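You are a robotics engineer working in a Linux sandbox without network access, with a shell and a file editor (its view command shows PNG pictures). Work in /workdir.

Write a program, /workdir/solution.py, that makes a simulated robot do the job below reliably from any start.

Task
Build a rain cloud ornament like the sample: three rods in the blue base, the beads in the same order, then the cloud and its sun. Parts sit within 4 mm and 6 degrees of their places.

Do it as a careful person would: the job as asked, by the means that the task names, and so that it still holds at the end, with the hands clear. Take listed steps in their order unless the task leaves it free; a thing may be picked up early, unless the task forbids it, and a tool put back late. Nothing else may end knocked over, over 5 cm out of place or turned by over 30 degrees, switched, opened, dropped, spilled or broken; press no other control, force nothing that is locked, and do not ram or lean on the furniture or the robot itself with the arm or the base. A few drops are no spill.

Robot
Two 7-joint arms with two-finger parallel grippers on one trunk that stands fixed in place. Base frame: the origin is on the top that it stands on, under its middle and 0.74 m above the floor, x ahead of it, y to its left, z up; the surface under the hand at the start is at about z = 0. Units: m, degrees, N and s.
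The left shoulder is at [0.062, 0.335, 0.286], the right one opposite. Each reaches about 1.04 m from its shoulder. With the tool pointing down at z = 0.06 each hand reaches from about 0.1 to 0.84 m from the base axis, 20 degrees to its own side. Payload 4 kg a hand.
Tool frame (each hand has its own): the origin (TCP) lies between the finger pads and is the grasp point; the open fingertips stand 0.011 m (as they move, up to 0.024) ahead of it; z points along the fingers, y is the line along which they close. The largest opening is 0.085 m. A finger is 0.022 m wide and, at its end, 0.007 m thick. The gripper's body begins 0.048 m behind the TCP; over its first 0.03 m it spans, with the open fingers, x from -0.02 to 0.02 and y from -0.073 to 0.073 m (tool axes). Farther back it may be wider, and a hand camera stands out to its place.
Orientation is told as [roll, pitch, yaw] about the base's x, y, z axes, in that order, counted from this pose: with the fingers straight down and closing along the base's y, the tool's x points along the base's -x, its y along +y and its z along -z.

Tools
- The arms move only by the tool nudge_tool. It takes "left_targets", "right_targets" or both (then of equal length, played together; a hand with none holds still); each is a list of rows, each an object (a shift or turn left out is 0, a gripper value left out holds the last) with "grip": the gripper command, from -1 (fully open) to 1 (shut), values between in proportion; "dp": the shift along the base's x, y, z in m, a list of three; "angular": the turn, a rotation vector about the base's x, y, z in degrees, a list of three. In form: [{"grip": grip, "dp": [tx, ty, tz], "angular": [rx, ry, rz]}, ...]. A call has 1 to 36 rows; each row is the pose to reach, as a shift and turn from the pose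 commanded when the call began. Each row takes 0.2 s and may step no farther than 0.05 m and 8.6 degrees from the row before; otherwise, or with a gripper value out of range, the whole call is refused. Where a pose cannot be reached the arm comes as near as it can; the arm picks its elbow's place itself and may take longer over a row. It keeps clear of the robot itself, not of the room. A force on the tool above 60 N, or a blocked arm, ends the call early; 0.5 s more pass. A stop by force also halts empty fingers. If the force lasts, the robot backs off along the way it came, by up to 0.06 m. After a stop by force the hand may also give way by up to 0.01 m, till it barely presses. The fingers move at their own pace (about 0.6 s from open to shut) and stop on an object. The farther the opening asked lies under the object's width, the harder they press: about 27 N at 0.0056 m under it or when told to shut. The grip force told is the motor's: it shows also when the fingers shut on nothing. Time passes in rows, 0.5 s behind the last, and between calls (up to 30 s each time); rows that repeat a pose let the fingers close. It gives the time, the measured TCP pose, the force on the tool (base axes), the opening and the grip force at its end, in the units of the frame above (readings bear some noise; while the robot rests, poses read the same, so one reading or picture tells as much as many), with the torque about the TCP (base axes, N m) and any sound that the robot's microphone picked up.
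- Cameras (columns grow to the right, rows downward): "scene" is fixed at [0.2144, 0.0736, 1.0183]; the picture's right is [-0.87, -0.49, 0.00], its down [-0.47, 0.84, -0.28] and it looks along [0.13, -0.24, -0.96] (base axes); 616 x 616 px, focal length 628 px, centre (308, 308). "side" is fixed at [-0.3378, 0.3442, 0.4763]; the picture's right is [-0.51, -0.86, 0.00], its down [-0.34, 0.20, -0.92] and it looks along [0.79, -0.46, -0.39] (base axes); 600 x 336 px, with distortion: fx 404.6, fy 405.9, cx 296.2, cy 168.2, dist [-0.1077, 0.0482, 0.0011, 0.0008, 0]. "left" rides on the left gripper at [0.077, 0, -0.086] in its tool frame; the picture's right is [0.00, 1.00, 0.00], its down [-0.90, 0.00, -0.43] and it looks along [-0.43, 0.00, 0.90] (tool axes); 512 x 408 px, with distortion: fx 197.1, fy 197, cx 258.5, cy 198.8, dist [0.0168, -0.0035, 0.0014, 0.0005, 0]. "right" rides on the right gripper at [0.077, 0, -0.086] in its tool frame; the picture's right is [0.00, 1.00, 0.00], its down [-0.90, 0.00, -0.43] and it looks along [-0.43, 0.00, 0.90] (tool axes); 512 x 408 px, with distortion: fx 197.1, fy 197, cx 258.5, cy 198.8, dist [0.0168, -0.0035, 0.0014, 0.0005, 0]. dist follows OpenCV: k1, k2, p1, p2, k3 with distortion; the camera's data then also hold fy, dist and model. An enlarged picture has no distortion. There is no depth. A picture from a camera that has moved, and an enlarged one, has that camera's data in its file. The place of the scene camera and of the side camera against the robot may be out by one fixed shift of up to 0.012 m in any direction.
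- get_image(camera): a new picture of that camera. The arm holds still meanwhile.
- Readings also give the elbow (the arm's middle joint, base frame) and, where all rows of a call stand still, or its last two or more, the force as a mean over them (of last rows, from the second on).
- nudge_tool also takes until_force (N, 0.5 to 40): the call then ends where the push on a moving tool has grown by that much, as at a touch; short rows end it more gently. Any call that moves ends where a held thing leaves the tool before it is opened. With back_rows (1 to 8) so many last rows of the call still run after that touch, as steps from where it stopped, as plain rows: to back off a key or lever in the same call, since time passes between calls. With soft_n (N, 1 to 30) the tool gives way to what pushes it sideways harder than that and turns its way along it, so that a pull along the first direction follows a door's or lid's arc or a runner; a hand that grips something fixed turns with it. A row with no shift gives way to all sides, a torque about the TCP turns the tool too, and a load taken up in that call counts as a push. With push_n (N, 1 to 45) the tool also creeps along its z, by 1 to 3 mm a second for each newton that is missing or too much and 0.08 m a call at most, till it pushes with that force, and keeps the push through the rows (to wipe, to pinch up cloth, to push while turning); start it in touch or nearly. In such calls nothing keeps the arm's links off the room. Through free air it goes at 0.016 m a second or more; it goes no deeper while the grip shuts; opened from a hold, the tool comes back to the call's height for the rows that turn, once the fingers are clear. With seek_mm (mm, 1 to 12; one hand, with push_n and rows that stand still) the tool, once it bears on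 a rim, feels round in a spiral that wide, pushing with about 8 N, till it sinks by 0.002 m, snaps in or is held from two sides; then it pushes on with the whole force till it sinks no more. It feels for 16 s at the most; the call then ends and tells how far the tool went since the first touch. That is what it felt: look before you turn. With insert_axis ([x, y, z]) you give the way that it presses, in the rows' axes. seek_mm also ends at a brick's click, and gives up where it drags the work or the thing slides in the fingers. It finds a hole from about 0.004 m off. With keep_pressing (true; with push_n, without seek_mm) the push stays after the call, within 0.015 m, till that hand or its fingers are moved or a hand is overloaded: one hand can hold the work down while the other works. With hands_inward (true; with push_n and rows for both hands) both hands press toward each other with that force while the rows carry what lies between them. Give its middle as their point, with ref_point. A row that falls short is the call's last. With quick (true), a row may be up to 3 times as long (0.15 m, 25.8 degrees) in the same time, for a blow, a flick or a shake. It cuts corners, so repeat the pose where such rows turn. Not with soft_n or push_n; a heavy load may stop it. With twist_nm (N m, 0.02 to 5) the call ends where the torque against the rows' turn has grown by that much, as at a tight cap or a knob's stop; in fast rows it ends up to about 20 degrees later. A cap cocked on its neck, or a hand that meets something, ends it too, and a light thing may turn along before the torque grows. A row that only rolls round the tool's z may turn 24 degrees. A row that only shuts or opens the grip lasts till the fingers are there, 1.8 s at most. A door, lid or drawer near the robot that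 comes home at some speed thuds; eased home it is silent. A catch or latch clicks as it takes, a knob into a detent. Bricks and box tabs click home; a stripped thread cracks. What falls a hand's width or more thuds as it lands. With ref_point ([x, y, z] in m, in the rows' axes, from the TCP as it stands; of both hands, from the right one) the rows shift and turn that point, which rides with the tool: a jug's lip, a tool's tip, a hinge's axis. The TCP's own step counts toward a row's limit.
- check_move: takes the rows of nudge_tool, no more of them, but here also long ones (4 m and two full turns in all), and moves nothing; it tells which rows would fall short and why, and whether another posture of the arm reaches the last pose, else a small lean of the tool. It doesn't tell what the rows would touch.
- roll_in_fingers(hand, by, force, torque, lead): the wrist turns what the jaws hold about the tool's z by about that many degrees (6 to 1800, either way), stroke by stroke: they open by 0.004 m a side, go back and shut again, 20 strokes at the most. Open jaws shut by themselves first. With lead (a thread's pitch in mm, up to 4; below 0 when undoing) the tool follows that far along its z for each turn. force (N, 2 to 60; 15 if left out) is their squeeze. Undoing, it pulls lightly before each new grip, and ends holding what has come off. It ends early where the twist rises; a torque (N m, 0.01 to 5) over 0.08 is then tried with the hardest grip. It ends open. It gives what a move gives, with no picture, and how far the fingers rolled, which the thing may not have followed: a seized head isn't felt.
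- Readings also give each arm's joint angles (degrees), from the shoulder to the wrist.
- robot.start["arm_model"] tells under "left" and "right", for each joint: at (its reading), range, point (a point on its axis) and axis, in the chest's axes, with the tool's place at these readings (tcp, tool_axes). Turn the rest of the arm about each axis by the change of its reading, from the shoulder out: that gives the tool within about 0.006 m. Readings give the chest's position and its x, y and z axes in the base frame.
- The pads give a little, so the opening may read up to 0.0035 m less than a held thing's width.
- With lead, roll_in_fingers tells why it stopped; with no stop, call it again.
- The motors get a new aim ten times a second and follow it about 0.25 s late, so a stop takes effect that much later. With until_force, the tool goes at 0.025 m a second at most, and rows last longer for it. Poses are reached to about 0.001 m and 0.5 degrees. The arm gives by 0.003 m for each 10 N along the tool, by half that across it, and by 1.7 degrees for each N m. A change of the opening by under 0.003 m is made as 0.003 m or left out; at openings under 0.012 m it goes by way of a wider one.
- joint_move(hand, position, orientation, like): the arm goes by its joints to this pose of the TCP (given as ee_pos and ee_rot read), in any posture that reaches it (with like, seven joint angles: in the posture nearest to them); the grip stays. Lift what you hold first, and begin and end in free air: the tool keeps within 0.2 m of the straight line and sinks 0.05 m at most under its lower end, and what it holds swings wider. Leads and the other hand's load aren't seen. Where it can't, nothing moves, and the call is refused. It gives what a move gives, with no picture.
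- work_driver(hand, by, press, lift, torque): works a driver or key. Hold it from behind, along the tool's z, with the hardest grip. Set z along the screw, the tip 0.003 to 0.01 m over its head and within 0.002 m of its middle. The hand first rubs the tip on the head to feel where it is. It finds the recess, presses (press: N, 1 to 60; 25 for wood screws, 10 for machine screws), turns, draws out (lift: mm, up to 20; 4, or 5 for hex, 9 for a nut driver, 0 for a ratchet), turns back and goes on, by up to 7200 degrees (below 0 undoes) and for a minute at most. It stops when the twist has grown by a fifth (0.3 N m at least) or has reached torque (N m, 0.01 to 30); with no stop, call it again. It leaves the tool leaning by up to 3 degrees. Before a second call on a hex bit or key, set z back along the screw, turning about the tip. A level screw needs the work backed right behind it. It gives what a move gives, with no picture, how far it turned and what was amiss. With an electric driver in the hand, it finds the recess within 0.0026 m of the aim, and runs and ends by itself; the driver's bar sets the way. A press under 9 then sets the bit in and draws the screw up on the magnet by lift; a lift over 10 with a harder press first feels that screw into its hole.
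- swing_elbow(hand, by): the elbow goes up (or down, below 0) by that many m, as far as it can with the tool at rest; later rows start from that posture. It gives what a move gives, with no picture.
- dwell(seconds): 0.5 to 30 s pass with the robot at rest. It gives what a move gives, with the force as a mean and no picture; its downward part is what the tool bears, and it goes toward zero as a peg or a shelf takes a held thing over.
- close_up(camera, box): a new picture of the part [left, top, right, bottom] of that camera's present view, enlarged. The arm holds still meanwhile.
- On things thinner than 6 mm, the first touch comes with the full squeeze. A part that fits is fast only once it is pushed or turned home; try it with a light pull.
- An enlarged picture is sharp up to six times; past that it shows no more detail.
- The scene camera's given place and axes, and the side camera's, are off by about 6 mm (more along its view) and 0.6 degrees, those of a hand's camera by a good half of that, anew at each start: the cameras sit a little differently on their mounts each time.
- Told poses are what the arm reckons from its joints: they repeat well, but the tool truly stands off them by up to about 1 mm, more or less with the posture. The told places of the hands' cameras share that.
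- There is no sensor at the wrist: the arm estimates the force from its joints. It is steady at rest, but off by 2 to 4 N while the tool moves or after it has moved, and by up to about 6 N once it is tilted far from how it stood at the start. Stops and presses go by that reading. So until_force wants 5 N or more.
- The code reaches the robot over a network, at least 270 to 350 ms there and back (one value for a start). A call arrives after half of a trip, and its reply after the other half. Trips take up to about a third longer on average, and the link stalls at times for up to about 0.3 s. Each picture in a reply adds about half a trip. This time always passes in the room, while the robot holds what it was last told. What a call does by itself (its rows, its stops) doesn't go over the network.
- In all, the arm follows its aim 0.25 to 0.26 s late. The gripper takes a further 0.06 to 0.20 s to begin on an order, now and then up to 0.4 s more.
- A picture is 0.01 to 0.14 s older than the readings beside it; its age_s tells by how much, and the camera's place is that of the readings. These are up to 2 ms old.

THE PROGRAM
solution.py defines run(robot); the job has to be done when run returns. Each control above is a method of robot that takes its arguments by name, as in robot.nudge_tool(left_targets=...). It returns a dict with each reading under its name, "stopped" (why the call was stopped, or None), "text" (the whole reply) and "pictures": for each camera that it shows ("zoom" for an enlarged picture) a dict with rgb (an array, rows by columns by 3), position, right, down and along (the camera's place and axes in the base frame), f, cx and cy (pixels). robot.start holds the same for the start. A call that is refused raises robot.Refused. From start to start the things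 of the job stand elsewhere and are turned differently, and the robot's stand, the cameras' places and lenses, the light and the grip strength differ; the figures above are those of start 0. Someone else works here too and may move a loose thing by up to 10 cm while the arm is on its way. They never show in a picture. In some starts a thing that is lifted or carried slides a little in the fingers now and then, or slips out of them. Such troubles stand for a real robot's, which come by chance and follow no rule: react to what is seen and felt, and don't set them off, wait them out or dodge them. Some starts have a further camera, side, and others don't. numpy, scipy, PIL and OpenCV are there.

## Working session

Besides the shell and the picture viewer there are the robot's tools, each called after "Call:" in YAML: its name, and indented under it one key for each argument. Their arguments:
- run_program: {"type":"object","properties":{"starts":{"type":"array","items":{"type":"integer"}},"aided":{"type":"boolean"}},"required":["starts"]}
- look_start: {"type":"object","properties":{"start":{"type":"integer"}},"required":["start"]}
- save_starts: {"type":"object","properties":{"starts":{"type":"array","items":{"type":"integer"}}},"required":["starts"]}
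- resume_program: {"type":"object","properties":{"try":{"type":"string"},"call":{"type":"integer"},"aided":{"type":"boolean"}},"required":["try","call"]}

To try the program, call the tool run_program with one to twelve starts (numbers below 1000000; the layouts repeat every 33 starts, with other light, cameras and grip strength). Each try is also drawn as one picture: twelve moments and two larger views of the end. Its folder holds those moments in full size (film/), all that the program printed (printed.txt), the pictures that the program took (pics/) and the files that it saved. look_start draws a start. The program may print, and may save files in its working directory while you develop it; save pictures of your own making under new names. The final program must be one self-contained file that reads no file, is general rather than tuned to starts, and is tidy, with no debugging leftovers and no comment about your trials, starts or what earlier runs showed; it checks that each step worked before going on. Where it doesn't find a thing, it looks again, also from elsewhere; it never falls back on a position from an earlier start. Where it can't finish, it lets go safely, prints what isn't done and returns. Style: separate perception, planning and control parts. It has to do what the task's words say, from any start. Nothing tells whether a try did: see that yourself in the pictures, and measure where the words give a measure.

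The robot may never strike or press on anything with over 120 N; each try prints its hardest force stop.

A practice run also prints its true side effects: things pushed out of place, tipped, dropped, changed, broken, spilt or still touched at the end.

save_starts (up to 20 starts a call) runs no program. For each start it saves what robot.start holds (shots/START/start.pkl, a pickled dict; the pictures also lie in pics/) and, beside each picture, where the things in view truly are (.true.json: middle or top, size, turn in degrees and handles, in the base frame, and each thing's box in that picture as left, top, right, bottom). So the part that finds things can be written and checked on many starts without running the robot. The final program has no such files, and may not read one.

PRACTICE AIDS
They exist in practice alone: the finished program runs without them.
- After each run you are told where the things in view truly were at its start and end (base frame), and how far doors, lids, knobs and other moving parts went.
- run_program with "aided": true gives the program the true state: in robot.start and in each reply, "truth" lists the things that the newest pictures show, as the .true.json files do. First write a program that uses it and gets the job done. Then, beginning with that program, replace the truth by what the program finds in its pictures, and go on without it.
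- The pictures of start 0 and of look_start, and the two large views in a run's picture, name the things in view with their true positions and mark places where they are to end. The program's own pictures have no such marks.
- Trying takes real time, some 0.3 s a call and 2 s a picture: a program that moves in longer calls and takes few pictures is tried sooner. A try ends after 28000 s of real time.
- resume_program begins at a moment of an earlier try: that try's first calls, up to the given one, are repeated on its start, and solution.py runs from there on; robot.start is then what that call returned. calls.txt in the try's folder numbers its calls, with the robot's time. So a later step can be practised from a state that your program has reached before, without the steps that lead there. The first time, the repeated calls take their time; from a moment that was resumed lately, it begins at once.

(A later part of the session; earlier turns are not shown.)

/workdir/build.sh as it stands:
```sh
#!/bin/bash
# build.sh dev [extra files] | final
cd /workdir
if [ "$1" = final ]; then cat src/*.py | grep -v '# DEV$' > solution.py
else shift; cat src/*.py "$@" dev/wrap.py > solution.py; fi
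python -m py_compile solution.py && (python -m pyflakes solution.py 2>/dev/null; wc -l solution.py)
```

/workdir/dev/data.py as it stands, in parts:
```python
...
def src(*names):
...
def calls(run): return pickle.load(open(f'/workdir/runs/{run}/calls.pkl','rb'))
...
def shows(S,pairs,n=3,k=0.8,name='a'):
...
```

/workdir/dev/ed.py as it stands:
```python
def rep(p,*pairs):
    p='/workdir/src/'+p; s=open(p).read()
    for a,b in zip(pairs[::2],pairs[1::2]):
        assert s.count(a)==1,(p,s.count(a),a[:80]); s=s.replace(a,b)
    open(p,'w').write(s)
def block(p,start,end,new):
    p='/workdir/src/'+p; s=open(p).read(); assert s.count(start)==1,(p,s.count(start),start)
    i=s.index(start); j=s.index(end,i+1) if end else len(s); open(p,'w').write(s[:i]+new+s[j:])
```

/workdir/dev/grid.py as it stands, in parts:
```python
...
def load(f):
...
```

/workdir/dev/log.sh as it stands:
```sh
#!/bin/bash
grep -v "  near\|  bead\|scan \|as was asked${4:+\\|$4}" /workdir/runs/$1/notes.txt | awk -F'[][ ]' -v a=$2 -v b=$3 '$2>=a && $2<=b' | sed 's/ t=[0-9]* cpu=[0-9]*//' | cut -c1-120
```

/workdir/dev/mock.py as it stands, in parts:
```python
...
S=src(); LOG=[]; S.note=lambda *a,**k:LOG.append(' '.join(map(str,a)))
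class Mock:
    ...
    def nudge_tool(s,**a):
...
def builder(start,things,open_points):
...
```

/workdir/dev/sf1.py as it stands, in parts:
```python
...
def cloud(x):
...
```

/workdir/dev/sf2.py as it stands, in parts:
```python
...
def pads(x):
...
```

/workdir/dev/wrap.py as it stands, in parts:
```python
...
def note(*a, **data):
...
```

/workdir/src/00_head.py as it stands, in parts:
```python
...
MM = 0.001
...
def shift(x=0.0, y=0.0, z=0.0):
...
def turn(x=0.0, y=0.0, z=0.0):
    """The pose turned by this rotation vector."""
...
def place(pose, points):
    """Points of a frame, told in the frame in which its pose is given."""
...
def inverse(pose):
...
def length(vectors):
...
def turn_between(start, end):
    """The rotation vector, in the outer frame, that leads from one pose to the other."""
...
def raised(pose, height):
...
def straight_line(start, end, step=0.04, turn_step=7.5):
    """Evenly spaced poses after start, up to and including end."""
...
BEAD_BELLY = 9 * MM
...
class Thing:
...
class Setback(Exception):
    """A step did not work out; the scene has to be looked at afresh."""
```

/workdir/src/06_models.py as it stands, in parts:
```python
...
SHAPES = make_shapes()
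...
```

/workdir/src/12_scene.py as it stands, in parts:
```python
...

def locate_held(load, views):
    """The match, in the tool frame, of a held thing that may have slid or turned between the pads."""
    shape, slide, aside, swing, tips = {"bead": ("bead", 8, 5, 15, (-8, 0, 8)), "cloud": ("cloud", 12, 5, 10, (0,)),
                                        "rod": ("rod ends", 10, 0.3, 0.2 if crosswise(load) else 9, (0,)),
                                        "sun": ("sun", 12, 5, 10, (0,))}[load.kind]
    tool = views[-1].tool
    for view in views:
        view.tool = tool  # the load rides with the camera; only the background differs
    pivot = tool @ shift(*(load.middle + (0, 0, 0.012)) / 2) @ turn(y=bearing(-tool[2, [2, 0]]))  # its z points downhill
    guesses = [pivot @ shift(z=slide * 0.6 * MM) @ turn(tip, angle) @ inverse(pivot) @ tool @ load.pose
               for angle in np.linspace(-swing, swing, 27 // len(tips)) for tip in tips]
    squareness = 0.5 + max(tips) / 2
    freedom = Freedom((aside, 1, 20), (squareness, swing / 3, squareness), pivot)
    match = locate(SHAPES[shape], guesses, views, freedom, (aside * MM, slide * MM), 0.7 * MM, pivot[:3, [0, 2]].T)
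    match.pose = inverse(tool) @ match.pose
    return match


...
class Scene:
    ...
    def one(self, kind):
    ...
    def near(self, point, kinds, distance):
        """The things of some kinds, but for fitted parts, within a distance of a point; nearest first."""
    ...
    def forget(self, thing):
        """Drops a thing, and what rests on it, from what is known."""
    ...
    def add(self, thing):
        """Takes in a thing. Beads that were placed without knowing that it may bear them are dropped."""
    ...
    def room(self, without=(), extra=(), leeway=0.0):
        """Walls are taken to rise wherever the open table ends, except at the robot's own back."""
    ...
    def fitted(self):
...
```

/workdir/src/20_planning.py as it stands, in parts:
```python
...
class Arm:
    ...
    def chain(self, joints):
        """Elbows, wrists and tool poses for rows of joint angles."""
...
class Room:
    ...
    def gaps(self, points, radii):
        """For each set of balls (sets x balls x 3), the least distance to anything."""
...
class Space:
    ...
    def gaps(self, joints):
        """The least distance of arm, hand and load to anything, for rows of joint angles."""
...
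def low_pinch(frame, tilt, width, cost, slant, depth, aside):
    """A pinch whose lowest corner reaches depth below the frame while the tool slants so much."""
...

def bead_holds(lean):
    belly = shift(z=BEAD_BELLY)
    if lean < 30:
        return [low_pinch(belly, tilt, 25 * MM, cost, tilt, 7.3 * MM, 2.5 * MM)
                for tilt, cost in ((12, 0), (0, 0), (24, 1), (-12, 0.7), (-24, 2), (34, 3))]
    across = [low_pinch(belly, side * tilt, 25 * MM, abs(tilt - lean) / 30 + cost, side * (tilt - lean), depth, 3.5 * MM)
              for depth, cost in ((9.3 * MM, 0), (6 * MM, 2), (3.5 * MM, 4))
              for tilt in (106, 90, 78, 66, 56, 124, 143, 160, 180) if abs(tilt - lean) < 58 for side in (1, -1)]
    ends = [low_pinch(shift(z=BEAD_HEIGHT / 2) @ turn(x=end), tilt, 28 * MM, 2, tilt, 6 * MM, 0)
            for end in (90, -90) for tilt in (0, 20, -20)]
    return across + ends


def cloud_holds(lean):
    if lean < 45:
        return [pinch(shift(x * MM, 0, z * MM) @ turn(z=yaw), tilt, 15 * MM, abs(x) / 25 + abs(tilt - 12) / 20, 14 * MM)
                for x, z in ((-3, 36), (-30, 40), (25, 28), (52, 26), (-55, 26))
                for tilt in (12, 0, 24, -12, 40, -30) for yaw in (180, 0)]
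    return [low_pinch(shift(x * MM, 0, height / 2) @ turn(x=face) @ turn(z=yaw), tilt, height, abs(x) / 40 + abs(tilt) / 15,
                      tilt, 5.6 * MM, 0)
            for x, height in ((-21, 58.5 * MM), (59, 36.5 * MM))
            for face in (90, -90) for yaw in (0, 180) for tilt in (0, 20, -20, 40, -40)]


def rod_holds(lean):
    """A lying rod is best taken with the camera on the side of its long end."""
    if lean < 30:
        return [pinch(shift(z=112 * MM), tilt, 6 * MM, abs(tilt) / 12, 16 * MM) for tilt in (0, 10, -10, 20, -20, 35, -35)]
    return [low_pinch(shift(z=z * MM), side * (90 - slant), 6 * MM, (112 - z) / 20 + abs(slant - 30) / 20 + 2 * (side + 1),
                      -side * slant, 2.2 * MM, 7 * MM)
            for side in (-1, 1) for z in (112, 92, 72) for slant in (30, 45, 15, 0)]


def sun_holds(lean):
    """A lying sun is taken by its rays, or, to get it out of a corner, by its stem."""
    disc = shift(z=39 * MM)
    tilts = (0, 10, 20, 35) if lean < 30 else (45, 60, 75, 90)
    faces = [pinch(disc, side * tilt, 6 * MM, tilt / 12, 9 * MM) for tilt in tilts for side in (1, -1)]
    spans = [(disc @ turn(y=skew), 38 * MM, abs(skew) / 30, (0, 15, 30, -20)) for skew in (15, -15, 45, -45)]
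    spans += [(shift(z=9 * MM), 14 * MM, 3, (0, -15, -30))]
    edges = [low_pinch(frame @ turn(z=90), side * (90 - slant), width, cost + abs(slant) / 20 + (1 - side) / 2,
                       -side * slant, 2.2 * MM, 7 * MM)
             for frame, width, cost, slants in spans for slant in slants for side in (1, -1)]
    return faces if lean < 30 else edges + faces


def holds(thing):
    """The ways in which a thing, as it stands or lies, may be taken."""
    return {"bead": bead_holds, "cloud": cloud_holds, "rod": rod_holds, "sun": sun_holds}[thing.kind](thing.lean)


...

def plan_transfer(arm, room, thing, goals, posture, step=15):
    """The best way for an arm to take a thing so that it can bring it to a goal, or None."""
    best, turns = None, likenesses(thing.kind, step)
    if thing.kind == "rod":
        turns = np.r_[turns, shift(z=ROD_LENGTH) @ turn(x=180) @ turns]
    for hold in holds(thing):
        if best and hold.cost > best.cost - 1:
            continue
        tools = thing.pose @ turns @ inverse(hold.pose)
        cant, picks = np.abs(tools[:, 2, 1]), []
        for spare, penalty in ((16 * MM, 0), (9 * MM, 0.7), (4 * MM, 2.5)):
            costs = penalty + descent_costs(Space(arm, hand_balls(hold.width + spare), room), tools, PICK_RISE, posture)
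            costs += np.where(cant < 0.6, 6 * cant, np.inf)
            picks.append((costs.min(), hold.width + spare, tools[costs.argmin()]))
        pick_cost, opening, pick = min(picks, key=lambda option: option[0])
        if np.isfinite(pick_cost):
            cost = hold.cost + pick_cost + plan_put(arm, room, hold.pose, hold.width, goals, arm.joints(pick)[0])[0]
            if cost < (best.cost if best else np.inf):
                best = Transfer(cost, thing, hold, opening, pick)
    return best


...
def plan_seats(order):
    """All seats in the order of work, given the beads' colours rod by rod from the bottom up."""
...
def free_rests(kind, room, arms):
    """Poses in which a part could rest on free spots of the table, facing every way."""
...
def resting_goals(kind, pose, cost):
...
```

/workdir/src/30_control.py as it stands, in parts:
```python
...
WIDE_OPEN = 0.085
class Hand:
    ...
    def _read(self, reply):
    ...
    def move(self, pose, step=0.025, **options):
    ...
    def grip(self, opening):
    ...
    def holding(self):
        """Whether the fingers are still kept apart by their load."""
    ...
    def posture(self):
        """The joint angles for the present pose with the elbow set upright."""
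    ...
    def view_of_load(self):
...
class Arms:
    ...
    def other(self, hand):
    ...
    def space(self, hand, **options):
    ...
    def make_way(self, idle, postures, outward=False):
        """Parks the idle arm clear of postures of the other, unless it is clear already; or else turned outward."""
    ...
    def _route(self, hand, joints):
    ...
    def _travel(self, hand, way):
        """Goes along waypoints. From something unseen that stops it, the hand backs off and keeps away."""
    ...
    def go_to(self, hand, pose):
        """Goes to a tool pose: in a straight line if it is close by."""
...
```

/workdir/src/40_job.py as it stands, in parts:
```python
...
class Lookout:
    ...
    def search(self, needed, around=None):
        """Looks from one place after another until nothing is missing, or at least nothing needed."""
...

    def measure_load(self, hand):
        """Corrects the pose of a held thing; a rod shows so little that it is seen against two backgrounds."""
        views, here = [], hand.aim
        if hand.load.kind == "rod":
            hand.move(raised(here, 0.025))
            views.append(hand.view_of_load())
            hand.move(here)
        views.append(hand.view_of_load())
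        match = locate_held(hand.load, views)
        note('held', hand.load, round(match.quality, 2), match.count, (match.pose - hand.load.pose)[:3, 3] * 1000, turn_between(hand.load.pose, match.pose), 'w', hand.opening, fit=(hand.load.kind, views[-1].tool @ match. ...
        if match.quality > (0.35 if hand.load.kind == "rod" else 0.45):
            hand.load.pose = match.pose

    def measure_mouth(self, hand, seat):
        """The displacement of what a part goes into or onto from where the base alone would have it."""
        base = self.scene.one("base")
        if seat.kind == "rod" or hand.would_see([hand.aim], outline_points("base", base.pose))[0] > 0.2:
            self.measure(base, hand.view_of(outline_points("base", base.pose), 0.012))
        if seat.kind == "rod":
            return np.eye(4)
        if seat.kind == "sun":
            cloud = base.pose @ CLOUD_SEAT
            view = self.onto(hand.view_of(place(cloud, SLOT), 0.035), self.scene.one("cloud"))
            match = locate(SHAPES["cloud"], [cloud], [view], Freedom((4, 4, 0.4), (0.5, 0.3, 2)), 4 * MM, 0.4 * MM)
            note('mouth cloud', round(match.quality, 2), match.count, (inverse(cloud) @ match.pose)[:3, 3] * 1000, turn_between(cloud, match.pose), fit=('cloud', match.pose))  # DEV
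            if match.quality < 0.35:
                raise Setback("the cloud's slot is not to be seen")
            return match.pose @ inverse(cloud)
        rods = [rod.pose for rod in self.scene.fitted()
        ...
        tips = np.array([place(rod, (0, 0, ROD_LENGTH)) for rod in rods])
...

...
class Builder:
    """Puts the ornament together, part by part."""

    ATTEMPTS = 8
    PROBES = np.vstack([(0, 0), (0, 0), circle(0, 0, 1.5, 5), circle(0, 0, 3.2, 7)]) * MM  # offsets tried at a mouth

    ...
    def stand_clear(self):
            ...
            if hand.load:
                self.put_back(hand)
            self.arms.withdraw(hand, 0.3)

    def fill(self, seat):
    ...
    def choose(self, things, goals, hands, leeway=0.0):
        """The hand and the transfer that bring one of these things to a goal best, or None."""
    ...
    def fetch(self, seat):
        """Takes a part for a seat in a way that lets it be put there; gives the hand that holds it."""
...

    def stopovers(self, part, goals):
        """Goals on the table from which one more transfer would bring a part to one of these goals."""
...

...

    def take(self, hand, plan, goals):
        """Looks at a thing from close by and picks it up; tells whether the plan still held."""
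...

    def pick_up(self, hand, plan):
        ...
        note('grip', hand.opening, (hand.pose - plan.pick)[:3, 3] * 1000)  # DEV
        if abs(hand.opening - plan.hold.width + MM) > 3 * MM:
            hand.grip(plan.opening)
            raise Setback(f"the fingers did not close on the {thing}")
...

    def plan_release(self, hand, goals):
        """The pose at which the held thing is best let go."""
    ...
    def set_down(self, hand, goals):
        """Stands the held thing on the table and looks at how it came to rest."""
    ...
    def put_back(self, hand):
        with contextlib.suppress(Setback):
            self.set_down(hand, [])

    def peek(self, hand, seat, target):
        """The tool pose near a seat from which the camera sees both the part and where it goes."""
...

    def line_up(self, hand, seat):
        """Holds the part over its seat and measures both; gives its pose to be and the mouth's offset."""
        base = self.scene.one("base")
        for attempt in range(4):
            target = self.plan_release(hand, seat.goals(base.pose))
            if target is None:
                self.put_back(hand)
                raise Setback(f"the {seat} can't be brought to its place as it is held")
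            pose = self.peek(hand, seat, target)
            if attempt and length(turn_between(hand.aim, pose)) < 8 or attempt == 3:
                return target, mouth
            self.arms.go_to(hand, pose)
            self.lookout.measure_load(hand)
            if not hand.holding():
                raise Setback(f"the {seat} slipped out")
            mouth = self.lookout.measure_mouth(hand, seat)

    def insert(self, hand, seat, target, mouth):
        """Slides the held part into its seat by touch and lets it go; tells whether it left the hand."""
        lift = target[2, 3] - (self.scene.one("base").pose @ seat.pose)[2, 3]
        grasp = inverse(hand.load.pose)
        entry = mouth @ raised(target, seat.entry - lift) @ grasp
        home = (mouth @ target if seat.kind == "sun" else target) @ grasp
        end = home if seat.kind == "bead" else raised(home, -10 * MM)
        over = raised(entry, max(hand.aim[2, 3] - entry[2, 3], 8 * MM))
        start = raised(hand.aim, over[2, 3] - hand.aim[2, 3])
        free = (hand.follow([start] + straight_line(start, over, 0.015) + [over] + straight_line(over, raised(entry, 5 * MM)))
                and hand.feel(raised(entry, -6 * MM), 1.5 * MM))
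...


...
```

```bash
cd /workdir && cat > dev/slides.py <<'E'
import sys,glob,re,os,numpy as np
for d in sorted(sum((glob.glob(f'/workdir/runs/{a}*') for a in sys.argv[1:]),[]),key=lambda d:int(d.split('start')[-1])):
    out=[]; w=None; fresh=False
    for l in open(d+'/notes.txt'):
        m=re.search(r'PLAN (?:\w+ )?(\w+) (left|right) \S+ slant (\d+)',l)
        if m: k=m.group(1)[0]+m.group(2)[0].upper()+m.group(3)
        m=re.search(r'\] grip (\S+)',l)
        if m: w=round(float(m.group(1))*1000,1); fresh=True
        m=re.search(r'held [a-z ]+ ([\d.]+) \d+ \[(.*?)\]',l)
        if m and fresh:
            a=np.array(m.group(2).split(),float)
            if float(m.group(1))<.35: out.append(f'{k}/{w}:??')
            elif np.linalg.norm(a)>2.5: out.append(f'{k}/{w}:{a[0]:.0f},{a[2]:.0f}')
            fresh=False
        if 'left the tool' in l: out.append(f'{k}/{w}:OUT({l.split()[4][:5]})')
    if out: print(os.path.basename(d).replace('_start',' '),*out)
E
python dev/slides.py 008 009 010 011 016 018; cat runs/01[0168]*/notes.txt | grep "\] grip 0.02" | awk '{printf "%.1f\n", int($5*2000+.5)/2}' | sort | uniq -c | tr '\n' ' '
```

```text
008 0 rR0/5.6:-2,6 rR0/5.6:-1,4 rR0/6.0:-2,6
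010 1 bR12/24.8:1,-2
010 2 rL0/6.0:2,-4
010 4 rR0/5.7:6,1 bR18/22.9:OUT(nudge)
011 4 bR12/23.1:3,-1 bR22/22.9:OUT(joint)
018 5 rR0/5.6:?? bR0/22.8:3,-1 sR0/6.0:-0,4
009 6 bR0/22.9:-2,2 bR12/23.3:2,-0 bR12/24.4:-0,2 bR12/23.3:3,-1
016 7 bL24/24.4:-2,3
008 8 rL0/5.6:-1,3 rL10/5.6:-2,5 rR0/5.6:-2,5 bL24/23.1:-2,2
009 8 rL10/5.6:-2,5
010 9 rR0/6.0:3,-6 rR0/5.6:6,1
009 10 rL20/5.6:-1,3 bR0/24.5:-2,4 bR23/22.9:OUT(joint) bL42/23.2:OUT(joint)
018 11 bR1/24.5:OUT(joint) bL0/23.2:?? bL12/24.8:OUT(joint)
018 12 bL12/24.8:OUT(joint)
009 13 rR20/5.5:-2,2
010 15 rR0/5.7:-6,-2 cL12/14.5:-1,6 sR0/6.1:3,8
010 16 rR0/5.9:OUT(joint)
016 16 bR0/24.8:OUT(joint) bL1/23.5:OUT(nudge) bL12/24.3:OUT(joint) bL12/23.2:3,-2
010 17 bR1/23.2:5,-1
011 17 bR24/23.2:-3,2 bR31/23.2:-1,-3
016 18 bR23/23.2:-3,2
016 20 cR30/14.5:-1,3
016 21 bL1/23.2:-1,-2
016 22 bL11/23.1:3,-2 sR20/6.0:OUT(joint)
016 23 bL1/23.2:4,-1
018 25 bL0/23.1:-2,-1 bL0/23.1:-3,-1
018 26 bL0/23.0:-3,-1 bL24/25.0:-2,2
018 27 bR0/23.2:-3,0 bR1/23.2:-2,-1
011 28 rR0/5.7:OUT(nudge) rR0/6.1:-5,1 bR9/22.8:3,-4 cL12/14.4:0,3
018 29 bR12/23.7:2,-1 bR23/23.2:-2,1
011 32 bR11/23.9:-3,-2
     15 22.5     124 23.0       5 23.5      25 24.0      83 24.5      76 25.0 
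```

```bash
cd /workdir && python - <<'E'
import sys; sys.path.insert(0,'dev')
from ed import *
block('20_planning.py','def bead_holds','def cloud_holds','''def bead_holds(bead):
    belly, lean = shift(z=BEAD_BELLY), bead.lean
    if lean < 30:
        return [low_pinch(belly, tilt, 25 * MM, cost, tilt, 7.3 * MM, 2.5 * MM)
                for tilt, cost in ((12, 0), (0, 0), (-12, 0.7), (24, 1), (-24, 2), (34, 3))]
    return [low_pinch(belly, side * tilt, 25 * MM, abs(tilt - lean) / 30 + cost, side * (tilt - lean), depth, 3.5 * MM)
            for depth, cost in ((9.3 * MM, 0), (7 * MM, 3))
            for tilt in (106, 90, 78, 66, 56, 124, 143, 160, 180) if abs(tilt - lean) < 58
            for side in (1, -1)] + ball_holds(bead)


def ball_holds(bead):
    """Holds on a lying bead from any side, as on a ball; they serve to get it out of a corner."""
    found = []
    for yaw in range(0, 360, 15):
        frame = inverse(bead.pose) @ shift(*bead.middle) @ turn(z=yaw)
        across = place(inverse(frame), SHAPES["bead"].edges[:, 0])[:, 1]
        frame = frame @ shift(y=(across.min() + across.max()) / 2)
        found += [low_pinch(frame, tilt, np.ptp(across), 4 + (np.ptp(across) / MM - 25) / 5 + abs(tilt) / 15,
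                            tilt, 8.8 * MM, abs(tilt) / 10 * MM) for tilt in (0, 15, -15, 30, -30, 45)]
    return found


''')
rep('20_planning.py','def cloud_holds(lean):\n    if lean < 45','def cloud_holds(cloud):\n    if cloud.lean < 45',
 'def rod_holds(lean):','def rod_holds(rod):','''long end."""
    if lean < 30''','''long end."""
    if rod.lean < 30''','def sun_holds(lean):','def sun_holds(sun):','(0, 10, 20, 35) if lean < 30','(0, 10, 20, 35) if sun.lean < 30','return faces if lean < 30','return faces if sun.lean < 30',
 '''    """The ways in which a thing, as it stands or lies, may be taken."""
    return {"bead": bead_holds, "cloud": cloud_holds, "rod": rod_holds, "sun": sun_holds}[thing.kind](thing.lean)
''','''    """The ways in which a thing, as it stands or lies, may be taken; the surest first."""
    ways = {"bead": bead_holds, "cloud": cloud_holds, "rod": rod_holds, "sun": sun_holds}[thing.kind](thing)
    return sorted(ways, key=lambda hold: hold.cost)
''',
'def plan_transfer(arm, room, thing, goals, posture, step=15):','def plan_transfer(arm, room, thing, goals, posture, step=15, worst_hold=np.inf):',
'''        if best and hold.cost > best.cost - 1:
            continue
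''','''        if hold.cost > worst_hold or best and hold.cost > best.cost - 1:
            break
''')
block('40_job.py','    def stopovers(','    def take(','''    def stopovers(self, kind, goals):
        """Goals on the table from which one more transfer would bring a part to one of these goals."""
        found, rooms = [], {hand: self.arms.room(hand) for hand in self.hands}
        for pose in free_rests(kind, self.scene.room(), [hand.arm for hand in self.hands]):
            plans = [plan_transfer(hand.arm, room, Thing(kind, pose), goals, hand.posture(),
                                   worst_hold=2.5 if kind == "bead" else np.inf) for hand, room in rooms.items()]
            if any(plans):
                found.append((min(plan.cost for plan in plans if plan), pose))
        found.sort(key=lambda option: option[0])
        standing, lying = ([option for option in found if (option[1][2, 2] > 0.7) == upright] for upright in (True, False))
        return [goal for cost, pose in standing[:3] + lying[:4] for goal in resting_goals(kind, pose, cost - found[0][0])]

    def bead_stands(self):
        """Goals for a bead on free spots of the table, where it had best be upright."""
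        poses = free_rests("bead", self.scene.room(), [hand.arm for hand in self.hands])
        return [goal for pose in poses for goal in resting_goals("bead", pose, 3 - 3 * pose[2, 2])]

    def rearrange(self, parts, goals):
        """Moves one of these parts to where it is fewer transfers from the goals, or else a bead out of the way."""
        for _ in range(2):
            goals = self.stopovers(parts[0].kind, goals)
            if self.shift_to(parts, goals):
                return
        for bead in self.scene.near(parts[0].middle, ["bead"], 0.15):
            if self.shift_to([bead], self.bead_stands()):
                return
        self.scene.forget(parts[0])
        raise Setback(f"the {parts[0]} is out of the hands' reach")

    def shift_to(self, things, goals):
        """Sets about moving one of these things to a goal on the table; tells whether there was a way."""
        choice = self.choose(things, goals, self.hands)
        if choice and self.take(*choice, goals):
            self.set_down(choice[0], goals)
        return bool(choice)

''')
rep('40_job.py','''        if abs(hand.opening - plan.hold.width + MM) > 3 * MM:
''','''        low, high = (21 * MM, 31 * MM) if thing.kind == "bead" else plan.hold.width + np.array([-4, 2]) * MM
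        if not low < hand.opening < high:
''','''            self.set_down(hand, [])
''','''            self.set_down(hand, self.bead_stands() if hand.load.kind == "bead" else [])
''','''    ATTEMPTS = 8
''','''    ATTEMPTS = 10
    SAG = 18 * MM  # room that is left under a part until it is seen not to have slid down
''')
block('40_job.py','    def line_up(','    def insert(','''    def line_up(self, hand, seat):
        """Holds the part over its seat and measures both; gives its pose to be and the mouth's offset."""
        base = self.scene.one("base")
        for attempt in itertools.count():
            target = self.plan_release(hand, seat.goals(base.pose))
            if target is None:
                self.give_up(hand, f"the {seat} can't be brought to its place as it is held")
            pose = self.peek(hand, seat, target)
            if attempt and length(turn_between(hand.aim, pose)) < 8 or attempt == 3:
                break
            self.arms.go_to(hand, raised(pose, self.SAG))
            seen = self.lookout.measure_load(hand)
            if not hand.holding():
                raise Setback(f"the {seat} slipped out")
            if not seen and seat.kind == "bead":
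                self.give_up(hand, f"the {seat} has turned in the fingers")
        self.arms.go_to(hand, pose)
        in_base = inverse(base.pose) @ target
        mouth = self.lookout.measure_mouth(hand, seat)
        return base.pose @ in_base, mouth

    def give_up(self, hand, reason):
        """Puts the held part down, so that it can be taken afresh."""
        self.put_back(hand)
        raise Setback(reason)

''')
rep('40_job.py','''        self.put_back(hand)
        raise Setback(f"the {seat} did not go in")
''','''        self.give_up(hand, f"the {seat} did not go in")
''')
block('40_job.py','    def measure_load(','    def measure_mouth(','''    def measure_load(self, hand):
        """Corrects the pose of a held thing; tells whether it was made out."""
        views, here = [], hand.aim
        if hand.load.kind == "rod":  # it shows so little that it has to be seen against two backgrounds
            hand.move(raised(here, 0.025))
            views.append(hand.view_of_load())
            hand.move(here)
        views.append(hand.view_of_load())
        for sag in (0,) if hand.load.kind == "bead" else (0, 18 * MM):
            match = locate_held(hand.load, views, sag)
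            note('held', hand.load, round(match.quality, 2), match.count, (match.pose - hand.load.pose)[:3, 3] * 1000, turn_between(hand.load.pose, match.pose), 'w', hand.opening, fit=(hand.load.kind, views[-1].tool @ match.pose), prior=hand.load.pose)  # DEV
            if match.quality > (0.35 if hand.load.kind == "rod" else 0.45):
                hand.load.pose = match.pose
                return True
        return False

''')
rep('12_scene.py','def locate_held(load, views):\n    """The match, in the tool frame, of a held thing that may have slid or turned between the pads."""',
 'def locate_held(load, views, sag):\n    """The match, in the tool frame, of a held thing that may have turned, and slid down by sag or more."""',
 'pivot @ shift(z=slide * 0.6 * MM) @ turn(tip, angle) @ inverse(pivot)','pivot @ turn(tip, angle) @ shift(z=sag + slide * 0.6 * MM) @ inverse(pivot)')
E
cat > /tmp/w3.py <<'E'
import sys; sys.path.insert(0,'dev')
from why import *
order=[['blue','white','teal'],['teal','blue','white'],['white','teal','blue']]
for r,i in (('018_start11',435),('018_start11',469),('018_start12',320),('016_start32',303)):
    c=calls(r); n=[n for x in c[:i+1] for n in x['notes'] if 'things' in n][-1]
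    if r=='016_start32': n=[n for x in c[:329] for n in x['notes'] if 'things' in n][-1]
    b=builder(c[0]['reply'],[S.Thing(*t) for t in n['things']],n['open']); LOG.clear(); t=time.time()
    try: b.fetch(S.plan_seats(order)[len(b.scene.fitted())])
    except S.Setback as e: print('SB',e)
    print(r,i,round(time.time()-t),*[l for l in LOG if l[:4]=='PLAN'],sep='\n  ')
E
python /tmp/w3.py
```

```text
018_start11
  435
  10
  PLAN teal bead right 10.2 slant 15 open 0.04133452157088635 [384.74 -26.84   9.57]
  PLAN teal bead right 9.7 slant 30 open 0.04133452157088635 [384.74 -26.84   9.57]
018_start11
  469
  22
  PLAN teal bead left 16.2 slant 0 open 0.042810641668797 [ 369.9  -105.82   10.25]
  PLAN teal bead right 4.8 slant 31 open 0.041 [464.  -24.   11.2]
018_start12
  320
  23
  PLAN teal bead right 9.3 slant 29 open 0.046051042568370226 [ 323.08 -241.19   10.36]
  PLAN teal bead left 3.8 slant 31 open 0.041 [368.  -40.   11.2]
016_start32
  303
  1
  PLAN white bead right 14.8 slant 24 open 0.034 [-25.03 272.85  12.37]
```

```bash
cd /workdir && cat > dev/job_slip.py <<'E'


_rng = None; _done = set(); _line_up = Builder.line_up; _seats = plan_seats
def plan_seats(order): return [s for s in _seats(order) if s.kind != 'bead' or WITH_BEADS]
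def _slip(self, hand, seat):
    global _rng
    base = self.scene.one('base').pose
    _rng = _rng or np.random.default_rng(int(abs(base[0, 3]) * 1e6))
    target = self.plan_release(hand, seat.goals(base))
    if id(seat) not in _done and target is not None and _rng.random() < CHANCE[seat.kind]:
        _done.add(id(seat))
        joints = hand.arm.joints(raised(self.peek(hand, seat, target), self.SAG))[0]
        self.arms.make_way(self.arms.other(hand), np.linspace(hand.posture(), joints, 6)[1:])
        way = self.arms._route(hand, joints)
        if way:
            J = np.vstack([np.linspace(a, b, 100) for a, b in zip(way, way[1:])]); P = hand.arm.chain(J)[2]
            s = np.r_[0, np.cumsum(length(np.diff(P[:, :3, 3], axis=0)))]
            at = s[-1] * _rng.uniform(0.1, 0.95); k0, k1 = np.searchsorted(s, [max(at - 0.06, 0), min(at + 0.04, s[-1])])
            self.arms._travel(hand, way[:k0 // 100 + 1] + [J[k0]])
            end = shift(*(P[k1][:3, 3] - hand.aim[:3, 3])) @ hand.aim
            poses = straight_line(hand.aim, end, _rng.uniform(0.02, 0.04))
            if self.arms.space(hand).gaps(hand.arm.joints(poses)).min() < 0.012: poses = straight_line(hand.aim, P[k1], 0.03)
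            rows = [{"dp": (p[:3, 3] - hand.aim[:3, 3]).tolist(), "angular": turn_between(hand.aim, p).tolist()} for p in poses]
            rows[len(rows) // 2]['grip'] = float(1 - 2 * min(hand.opening + 0.014, 0.085) / WIDE_OPEN)
            hand._read(hand.robot.nudge_tool(**{f"{hand.name}_targets": rows})); hand.aim = hand.pose
            hand.grip(0.0); raise Setback(f'DEV DROP {seat}')
    _done.add(id(seat))
    return _line_up(self, hand, seat)
Builder.line_up = _slip
WITH_BEADS = True; CHANCE = dict(rod=0.0, cloud=0.5, sun=0.5, bead=0.6)
E
./build.sh dev dev/job_slip.py
```

```text
2241 solution.py
```

Call:
run_program:
  starts: [44,45,33,35,39,42]
  aided: true

```text
start 44: the program ran to its end; ended at 1183 s after 623 calls; force stops 0; side effects: none; picture: runs/019_start44/film.png
truly, at the start (base frame, m): ornament base middle [0.328, -0.14, 0.015], turned 111.0 degrees; raindrop bead middle [0.224, -0.037, 0.014], turned 163.0 degrees; raindrop bead middle [0.197, 0.209, 0.014], turned 148.0 degrees; raindrop bead middle [0.15, 0.133, 0.026], turned -127.0 degrees; raindrop bead middle [0.115, -0.213, 0.014], turned 15.0 degrees; raindrop bead middle [0.282, 0.147, 0.026], turned 50.0 degrees; raindrop bead middle [0.054, 0.176, 0.014], turned 104.0 degrees; raindrop bead middle [0.251, -0.255, 0.014], turned 165.0 degrees; raindrop bead middle [0.147, -0.162, 0.014], turned -128.0 degrees; raindrop bead middle [0.046, -0.221, 0.014], turned 16.0 degrees; brass rod middle [0.339, -0.38, 0.076], turned -109.0 degrees; brass rod middle [0.324, -0.422, 0.076], turned -109.0 degrees; brass rod middle [0.31, -0.465, 0.076], turned -109.0 degrees; plywood cloud middle [0.145, -0.455, 0.029], turned 81.0 degrees; plywood sun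 middle [0.261, -0.469, 0.039], turned -109.0 degrees; sample ornament middle [0.492, -0.306, 0.121], turned -87.0 degrees
truly, at the end (base frame, m): ornament base middle [0.328, -0.14, 0.015], turned 111.0 degrees; raindrop bead middle [0.343, -0.179, 0.044], turned -142.0 degrees; raindrop bead middle [0.314, -0.1, 0.044], turned -169.0 degrees; raindrop bead middle [0.313, -0.1, 0.071], turned 163.0 degrees; raindrop bead middle [0.343, -0.18, 0.098], turned -63.0 degrees; raindrop bead middle [0.328, -0.14, 0.071], turned -4.0 degrees; raindrop bead middle [0.343, -0.179, 0.071], turned 58.0 degrees; raindrop bead middle [0.329, -0.14, 0.098], turned -167.0 degrees; raindrop bead middle [0.328, -0.14, 0.044], turned -140.0 degrees; raindrop bead middle [0.314, -0.1, 0.098], turned 176.0 degrees; brass rod middle [0.328, -0.14, 0.072], turned -100.0 degrees; brass rod middle [0.343, -0.179, 0.072], turned -69.0 degrees; brass rod middle [0.314, -0.1, 0.072], turned -11.0 degrees; plywood cloud middle [0.329, -0.139, 0.151], turned 110.0 degrees; plywood sun middle [0.315, -0.101, 0.172], turned -69.0 degrees; sample ornament middle [0.492, -0.306, 0.121], turned -87.0 degrees
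The ornament is built.

start 45: the program ran to its end; ended at 1816 s after 931 calls; force stops 0; side effects: bead teal on the floor; picture: runs/019_start45/film.png
truly, at the start (base frame, m): ornament base middle [0.229, -0.226, 0.015], turned 8.0 degrees; raindrop bead middle [0.38, -0.115, 0.014], turned -71.0 degrees; raindrop bead middle [0.471, 0.184, 0.014], turned 117.0 degrees; raindrop bead middle [0.238, 0.094, 0.026], turned -79.0 degrees; raindrop bead middle [0.272, -0.104, 0.014], turned -57.0 degrees; raindrop bead middle [0.417, -0.032, 0.014], turned 66.0 degrees; raindrop bead middle [0.371, -0.002, 0.014], turned 83.0 degrees; raindrop bead middle [0.459, 0.059, 0.014], turned -122.0 degrees; raindrop bead middle [0.206, -0.14, 0.014], turned -82.0 degrees; raindrop bead middle [0.348, -0.253, 0.014], turned -24.0 degrees; brass rod middle [0.361, -0.373, 0.076], turned -119.0 degrees; brass rod middle [0.34, -0.412, 0.076], turned -119.0 degrees; brass rod middle [0.318, -0.451, 0.076], turned -119.0 degrees; plywood cloud middle [0.47, -0.377, 0.029], turned -31.0 degrees; plywood sun middle [0.269, -0.447, 0.039], turned -119.0 degrees; rod holder middle [0.291, -0.397, 0.02], turned -119.0 degrees
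truly, at the end (base frame, m): ornament base middle [0.229, -0.226, 0.015], turned 8.0 degrees; raindrop bead middle [0.229, -0.226, 0.071], turned -89.0 degrees; raindrop bead middle [0.188, -0.232, 0.071], turned 84.0 degrees; raindrop bead middle [0.188, -0.233, 0.098], turned -7.0 degrees; raindrop bead middle [-0.366, -0.47, -0.726], turned -87.0 degrees; raindrop bead middle [0.188, -0.232, 0.044], turned 140.0 degrees; raindrop bead middle [0.23, -0.226, 0.098], turned 87.0 degrees; raindrop bead middle [0.27, -0.22, 0.044], turned 140.0 degrees; raindrop bead middle [0.229, -0.226, 0.044], turned -103.0 degrees; raindrop bead middle [0.348, -0.253, 0.014], turned -24.0 degrees; brass rod middle [0.229, -0.226, 0.072], turned -112.0 degrees; brass rod middle [0.188, -0.233, 0.072], turned -111.0 degrees; brass rod middle [0.27, -0.22, 0.072], turned -60.0 degrees; plywood cloud middle [0.47, -0.377, 0.029], turned -31.0 degrees; plywood sun middle [0.269, -0.447, 0.039], turned -119.0 degrees; rod holder middle [0.291, -0.397, 0.02], turned -119.0 degrees
Not done: teal bead (no teal bead was found), blue bead, cloud, sun

start 33: the program ran to its end; ended at 1027 s after 568 calls; force stops 0; side effects: none; picture: runs/019_start33/film.png
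truly, at the start (base frame, m): ornament base middle [0.492, -0.104, 0.015], turned 179.0 degrees; raindrop bead middle [0.311, 0.224, 0.014], turned -46.0 degrees; raindrop bead middle [0.472, 0.114, 0.014], turned -140.0 degrees; raindrop bead middle [0.331, -0.09, 0.014], turned -35.0 degrees; raindrop bead middle [0.334, -0.139, 0.014], turned -23.0 degrees; raindrop bead middle [0.337, -0.034, 0.014], turned -111.0 degrees; raindrop bead middle [0.472, -0.021, 0.014], turned 106.0 degrees; raindrop bead middle [0.245, 0.197, 0.014], turned 158.0 degrees; raindrop bead middle [0.189, -0.23, 0.014], turned 30.0 degrees; raindrop bead middle [0.441, 0.066, 0.014], turned 120.0 degrees; brass rod middle [0.396, -0.335, 0.076], turned -108.0 degrees; brass rod middle [0.382, -0.378, 0.076], turned -108.0 degrees; brass rod middle [0.368, -0.421, 0.076], turned -108.0 degrees; plywood cloud middle [0.343, -0.24, 0.029], turned -5.0 degrees; plywood sun middle [0.319, -0.426, 0.039], turned -108.0 degrees; bead board middle [0.276, 0.047, 0.01], turned -82.0 degrees
truly, at the end (base frame, m): ornament base middle [0.492, -0.104, 0.015], turned 179.0 degrees; raindrop bead middle [0.534, -0.104, 0.044], turned -100.0 degrees; raindrop bead middle [0.449, -0.103, 0.044], turned 133.0 degrees; raindrop bead middle [0.492, -0.104, 0.044], turned -58.0 degrees; raindrop bead middle [0.45, -0.104, 0.071], turned -11.0 degrees; raindrop bead middle [0.45, -0.103, 0.098], turned -177.0 degrees; raindrop bead middle [0.492, -0.104, 0.098], turned 155.0 degrees; raindrop bead middle [0.534, -0.104, 0.071], turned 100.0 degrees; raindrop bead middle [0.534, -0.104, 0.098], turned -164.0 degrees; raindrop bead middle [0.492, -0.104, 0.071], turned 97.0 degrees; brass rod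 middle [0.491, -0.104, 0.072], turned -45.0 degrees; brass rod middle [0.534, -0.104, 0.072], turned -45.0 degrees; brass rod middle [0.45, -0.103, 0.072], turned -60.0 degrees; plywood cloud middle [0.491, -0.104, 0.151], turned 179.0 degrees; plywood sun middle [0.449, -0.103, 0.172], turned 0.0 degrees; bead board middle [0.276, 0.047, 0.01], turned -82.0 degrees
The ornament is built.

start 35: the program ran to its end; ended at 1152 s after 578 calls; force stops 0; side effects: none; picture: runs/019_start35/film.png
truly, at the start (base frame, m): ornament base middle [0.232, -0.126, 0.015], turned 131.0 degrees; raindrop bead middle [0.418, 0.103, 0.014], turned 164.0 degrees; raindrop bead middle [0.302, -0.009, 0.014], turned -105.0 degrees; raindrop bead middle [0.12, 0.188, 0.01], turned 159.0 degrees; raindrop bead middle [0.428, 0.039, 0.014], turned -101.0 degrees; raindrop bead middle [0.354, -0.082, 0.014], turned 106.0 degrees; raindrop bead middle [0.417, -0.14, 0.014], turned 40.0 degrees; raindrop bead middle [0.422, -0.055, 0.014], turned -52.0 degrees; raindrop bead middle [0.425, 0.173, 0.014], turned -84.0 degrees; raindrop bead middle [0.335, 0.251, 0.014], turned -76.0 degrees; brass rod middle [0.255, -0.28, 0.076], turned -98.0 degrees; brass rod middle [0.249, -0.325, 0.076], turned -98.0 degrees; brass rod middle [0.243, -0.37, 0.076], turned -98.0 degrees; plywood cloud middle [0.375, -0.273, 0.029], turned 61.0 degrees; plywood sun middle [0.196, -0.383, 0.039], turned -98.0 degrees; sample ornament middle [0.578, -0.121, 0.121], turned -72.0 degrees
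truly, at the end (base frame, m): ornament base middle [0.232, -0.126, 0.015], turned 131.0 degrees; raindrop bead middle [0.205, -0.095, 0.098], turned 79.0 degrees; raindrop bead middle [0.259, -0.158, 0.071], turned -108.0 degrees; raindrop bead middle [0.205, -0.094, 0.071], turned 29.0 degrees; raindrop bead middle [0.231, -0.127, 0.044], turned -102.0 degrees; raindrop bead middle [0.232, -0.127, 0.071], turned 25.0 degrees; raindrop bead middle [0.204, -0.095, 0.044], turned 88.0 degrees; raindrop bead middle [0.231, -0.126, 0.098], turned 70.0 degrees; raindrop bead middle [0.26, -0.158, 0.098], turned -130.0 degrees; raindrop bead middle [0.259, -0.158, 0.044], turned -133.0 degrees; brass rod middle [0.231, -0.126, 0.072], turned -93.0 degrees; brass rod middle [0.259, -0.158, 0.072], turned -94.0 degrees; brass rod middle [0.204, -0.095, 0.072], turned -94.0 degrees; plywood cloud middle [0.231, -0.126, 0.151], turned 131.0 degrees; plywood sun middle [0.204, -0.095, 0.172], turned 131.0 degrees; bead board middle [0.165, 0.096, 0.01], turned -72.0 degrees
The ornament is built.

start 39: the program ran to its end; ended at 1767 s after 748 calls; force stops 0; side effects: none; picture: runs/019_start39/film.png
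truly, at the start (base frame, m): ornament base middle [0.364, 0.104, 0.015], turned 164.0 degrees; raindrop bead middle [-0.051, 0.066, 0.014], turned 40.0 degrees; raindrop bead middle [0.192, 0.145, 0.014], turned -178.0 degrees; raindrop bead middle [0.064, 0.185, 0.014], turned -168.0 degrees; raindrop bead middle [0.319, -0.06, 0.014], turned -44.0 degrees; raindrop bead middle [-0.028, 0.109, 0.014], turned -21.0 degrees; raindrop bead middle [0.164, -0.018, 0.014], turned 118.0 degrees; raindrop bead middle [0.425, -0.077, 0.014], turned -115.0 degrees; raindrop bead middle [0.177, 0.069, 0.026], turned 61.0 degrees; raindrop bead middle [0.218, -0.157, 0.014], turned 129.0 degrees; brass rod middle [0.411, -0.174, 0.076], turned -34.0 degrees; brass rod middle [0.448, -0.2, 0.076], turned -34.0 degrees; brass rod middle [0.485, -0.225, 0.076], turned -34.0 degrees; plywood cloud middle [0.294, -0.379, 0.029], turned -47.0 degrees; plywood sun middle [0.476, -0.273, 0.039], turned -34.0 degrees; sample ornament middle [0.589, -0.065, 0.121], turned -25.0 degrees
truly, at the end (base frame, m): ornament base middle [0.364, 0.104, 0.015], turned 164.0 degrees; raindrop bead middle [0.405, 0.094, 0.044], turned -41.0 degrees; raindrop bead middle [0.324, 0.116, 0.044], turned -10.0 degrees; raindrop bead middle [0.405, 0.093, 0.098], turned -141.0 degrees; raindrop bead middle [0.364, 0.104, 0.044], turned 146.0 degrees; raindrop bead middle [0.364, 0.104, 0.071], turned -31.0 degrees; raindrop bead middle [0.405, 0.093, 0.071], turned 114.0 degrees; raindrop bead middle [0.365, 0.104, 0.098], turned -97.0 degrees; raindrop bead middle [0.323, 0.116, 0.071], turned 112.0 degrees; raindrop bead middle [0.323, 0.116, 0.098], turned 17.0 degrees; brass rod middle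 [0.364, 0.104, 0.072], turned -15.0 degrees; brass rod middle [0.405, 0.093, 0.072], turned -19.0 degrees; brass rod middle [0.323, 0.116, 0.072], turned -16.0 degrees; plywood cloud middle [0.359, 0.011, 0.023], turned 101.0 degrees; plywood sun middle [0.476, -0.273, 0.039], turned -34.0 degrees; bead board middle [0.103, 0.088, 0.01], turned -45.0 degrees
Not done: cloud (the cloud is out of the hands' reach), sun

start 42: the program ran to its end; ended at 1054 s after 569 calls; force stops 0; side effects: none; picture: runs/019_start42/film.png
truly, at the start (base frame, m): ornament base middle [0.385, -0.062, 0.015], turned -176.0 degrees; raindrop bead middle [0.43, 0.136, 0.014], turned 75.0 degrees; raindrop bead middle [0.291, 0.138, 0.026], turned -71.0 degrees; raindrop bead middle [0.245, 0.194, 0.014], turned -174.0 degrees; raindrop bead middle [0.434, 0.084, 0.01], turned -80.0 degrees; raindrop bead middle [0.257, -0.109, 0.014], turned 89.0 degrees; raindrop bead middle [0.38, 0.208, 0.014], turned -164.0 degrees; raindrop bead middle [0.465, -0.185, 0.014], turned 78.0 degrees; raindrop bead middle [0.299, -0.205, 0.014], turned -46.0 degrees; raindrop bead middle [0.403, -0.159, 0.014], turned -19.0 degrees; brass rod middle [0.4, -0.315, 0.076], turned -89.0 degrees; brass rod middle [0.401, -0.36, 0.076], turned -89.0 degrees; brass rod middle [0.402, -0.405, 0.076], turned -89.0 degrees; plywood cloud middle [0.234, -0.229, 0.029], turned 105.0 degrees; plywood sun middle [0.358, -0.426, 0.039], turned -89.0 degrees; bead board middle [0.324, 0.082, 0.01], turned -89.0 degrees
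truly, at the end (base frame, m): ornament base middle [0.385, -0.062, 0.015], turned -176.0 degrees; raindrop bead middle [0.385, -0.062, 0.071], turned 113.0 degrees; raindrop bead middle [0.427, -0.059, 0.071], turned -86.0 degrees; raindrop bead middle [0.343, -0.065, 0.071], turned -79.0 degrees; raindrop bead middle [0.427, -0.059, 0.098], turned 120.0 degrees; raindrop bead middle [0.427, -0.059, 0.044], turned -174.0 degrees; raindrop bead middle [0.343, -0.065, 0.044], turned -7.0 degrees; raindrop bead middle [0.385, -0.062, 0.098], turned 101.0 degrees; raindrop bead middle [0.385, -0.062, 0.044], turned -47.0 degrees; raindrop bead middle [0.343, -0.065, 0.098], turned -124.0 degrees; brass rod middle [0.385, -0.062, 0.072], turned -10.0 degrees; brass rod middle [0.427, -0.059, 0.072], turned -10.0 degrees; brass rod middle [0.343, -0.065, 0.072], turned 19.0 degrees; plywood cloud middle [0.385, -0.062, 0.151], turned -175.0 degrees; plywood sun middle [0.344, -0.065, 0.172], turned 4.0 degrees; bead board middle [0.321, 0.086, 0.01], turned -88.0 degrees
The ornament is built.
```

```bash
cd /workdir; cat > dev/sb.py <<'E'
import sys,glob,re,os,collections
for d in sorted(sum((glob.glob(f'/workdir/runs/{a}*') for a in sys.argv[1:]),[])):
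    L=open(d+'/notes.txt').read().splitlines(); D=collections.defaultdict(list)
    for l in L:
        m=re.match(r'\[(\d+) .*?\] (SETBACK|REFUSED|NO WAY|stopped)(.*)',l)
        if m and 'as was asked' not in l:
            t=re.sub(r'(teal|blue|white|the) ','',m.group(3)).strip()[:48] if m.group(2) in('SETBACK',) else m.group(2)+(' '+l.split('): ')[-1][:22] if m.group(2)=='stopped' else '')
            D[t].append(m.group(1))
    print('==',os.path.basename(d),L[-1].split(']')[0][1:],open(d+'/printed.txt').read().strip()[-60:])
    for t,v in D.items(): print('   ',t,*v)
E
python dev/sb.py 019
```

```text
== 019_start33 566 t=1024 cpu=92 The ornament is built.
    DEV DROP bead 174 282 353 433
    fingers did not close on bead 200
    stopped the held thing left th 302
    left arm did not get through 302
    bead is not where it was 396 406 416
    DEV DROP sun 526
    REFUSED 552
== 019_start35 576 t=1148 cpu=113 The ornament is built.
    DEV DROP bead 167 220 281
    REFUSED 434
    DEV DROP cloud 459
    DEV DROP sun 510
== 019_start39 745 t=1732 cpu=533 Not done: cloud (the cloud is out of the hands' reach), sun
    DEV DROP bead 134 195 241 295 373 456 521
    stopped the held thing left th 152 322
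    left arm did not get through 152
    right arm did not get through 322
    DEV DROP cloud 632
    cloud is out of hands' reach 652 664 674 684 695 705 720 731 745
== 019_start42 567 t=1051 cpu=92 The ornament is built.
    DEV DROP bead 137 184 253 302 371 429
    REFUSED 345
    DEV DROP cloud 510
== 019_start44 621 t=1180 cpu=113 The ornament is built.
    DEV DROP bead 135 182 255 315 409
    REFUSED 460 528
    DEV DROP cloud 523
    DEV DROP sun 575
== 019_start45 929 t=1811 cpu=163 e: teal bead (no teal bead was found), blue bead, cloud, sun
    DEV DROP bead 143 244 322 398 678
    bead has turned in fingers 480
    stopped the held thing left th 529
    left arm did not get through 529
    REFUSED 802
    no bead was found 816
```

```bash
cd /workdir && grep -h REFUSED runs/019*/notes.txt | cut -c1-230; dev/log.sh 019_start33 353 430 'measure base\|seated\|mouth' | head -30; dev/log.sh 019_start39 632 664 'measure base\|seated\|mouth'; dev/log.sh 019_start45 398 690 'measure base\|seated\|mouth\|grip\|measure'; python - <<'E'
import sys; sys.path.insert(0,'dev')
from data import *
S=src(); shows(S,[('019_start39',[652]),('019_start33',[396,406]),('019_start45',[471,472,473])],4,0.7)
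E
```

```text
[552 t=993 cpu=91] REFUSED joint_move it found no way there; nothing moved
[434 t=832 cpu=89] REFUSED joint_move it found no way there; nothing moved
[345 t=617 cpu=68] REFUSED joint_move it found no way there; nothing moved
[460 t=880 cpu=91] REFUSED joint_move it found no way there; nothing moved
[528 t=1008 cpu=97] REFUSED joint_move it found no way there; nothing moved
[802 t=1542 cpu=143] REFUSED joint_move it found no way there; nothing moved
[353] SETBACK DEV DROP white bead
[362] PLAN white bead left 5.1 slant 42 open 0.041 [447.   55.9   9.7]
[365] measure white bead 0.83 75 [-0.5 -0.7  0.3] z 13.9 lean 110
[368] grip 0.0228 [-0.1 -0.8  0.4]
[373] held white bead 0.79 70 [-0.9 -0.1 -2.3] [ 3.7 -0.4 -1. ] w 0.0228
[375] held white bead 0.69 67 [ 0.1  0.  -0. ] [ 1.5  0.2 -0.7] w 0.0228
[382] insert white bead lift 12 depth 96.4 short -0.4 True
[385] PLAN teal bead right 5.9 slant 32 open 0.041 [ 463.8 -245.6    9.5]
[392] measure teal bead 0.83 76 [-0.4  0.4  0.9] z 12.2 lean 97
[392] PLAN teal bead right 4.8 slant 19 open 0.041 [ 463.4 -245.1   10.7]
[396] measure teal bead 0.47 54 [19.8 -3.8  3.8] z 16.0 lean 114
[396] SETBACK the teal bead is not where it was
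[402] PLAN teal bead right 5.2 slant 21 open 0.041 [ 463.8 -245.3    9.6]
[406] measure teal bead 0.5 70 [ 1.5 -1.1  3.8] z 15.3 lean 116
[406] SETBACK the teal bead is not where it was
[412] PLAN teal bead right 5.3 slant 21 open 0.041 [ 464.  -245.     9.6]
[416] measure teal bead 0.49 73 [ 1.2 -1.   3.7] z 15.2 lean 115
[416] SETBACK the teal bead is not where it was
[422] PLAN teal bead right 5.1 slant 21 open 0.041 [ 463.6 -245.6    9.6]
[426] measure teal bead 0.86 75 [-0.2  0.3 -0.4] z 11.1 lean 97
[429] grip 0.0228 [ 0.1 -0.1  0.2]
[632] SETBACK DEV DROP cloud
[652]   fallen cloud 0.71 0.72 264 [368.8  12.   23. ] 89.6
[652] SETBACK the cloud is out of the hands' reach
[664]   fallen cloud 0.63 0.91 251 [369.2  11.6  24.7] 96.7
[664] SETBACK the cloud is out of the hands' reach
[398] SETBACK DEV DROP white bead
[441] PLAN white bead left 2.9 slant 0 open 0.041 [472.  182.   12.3]
[452] held white bead 0.8 66 [-1.2 -1.2 -1.3] [ 7.4  1.9 -0. ] w 0.0228
[459] insert white bead lift 40 depth 42.7 short -1.7 True
[462] PLAN teal bead left 3.1 slant 12 open 0.041 [238.5  91.9  24.9]
[473] held teal bead 0.37 71 [-1.3 -0.5  1.2] [ 1.   5.1 -1.8] w 0.0232
[480] SETBACK the teal bead has turned in the fingers
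[519] PLAN teal bead left 1.8 slant 1 open 0.041 [401.4 -24.8  12.4]
[529] SETBACK the left arm did not get through
[640] PLAN teal bead left 1.9 slant 0 open 0.041 [363.4 -79.9  12.6]
[652] held teal bead 0.85 73 [-1.3 -0.  -0.8] [-0.3  0.2  0.7] w 0.0243
[659] insert teal bead lift 4 depth 51.2 short -1.2 True
[662] PLAN white bead left 10.9 slant 15 open 0.04186974976727979 [ 326.1 -156.4   10.4]
[667] PLAN white bead left 10.4 slant 15 open 0.04431026560478893 [ 326.9 -155.7    9.5]
[678] SETBACK DEV DROP white bead
```

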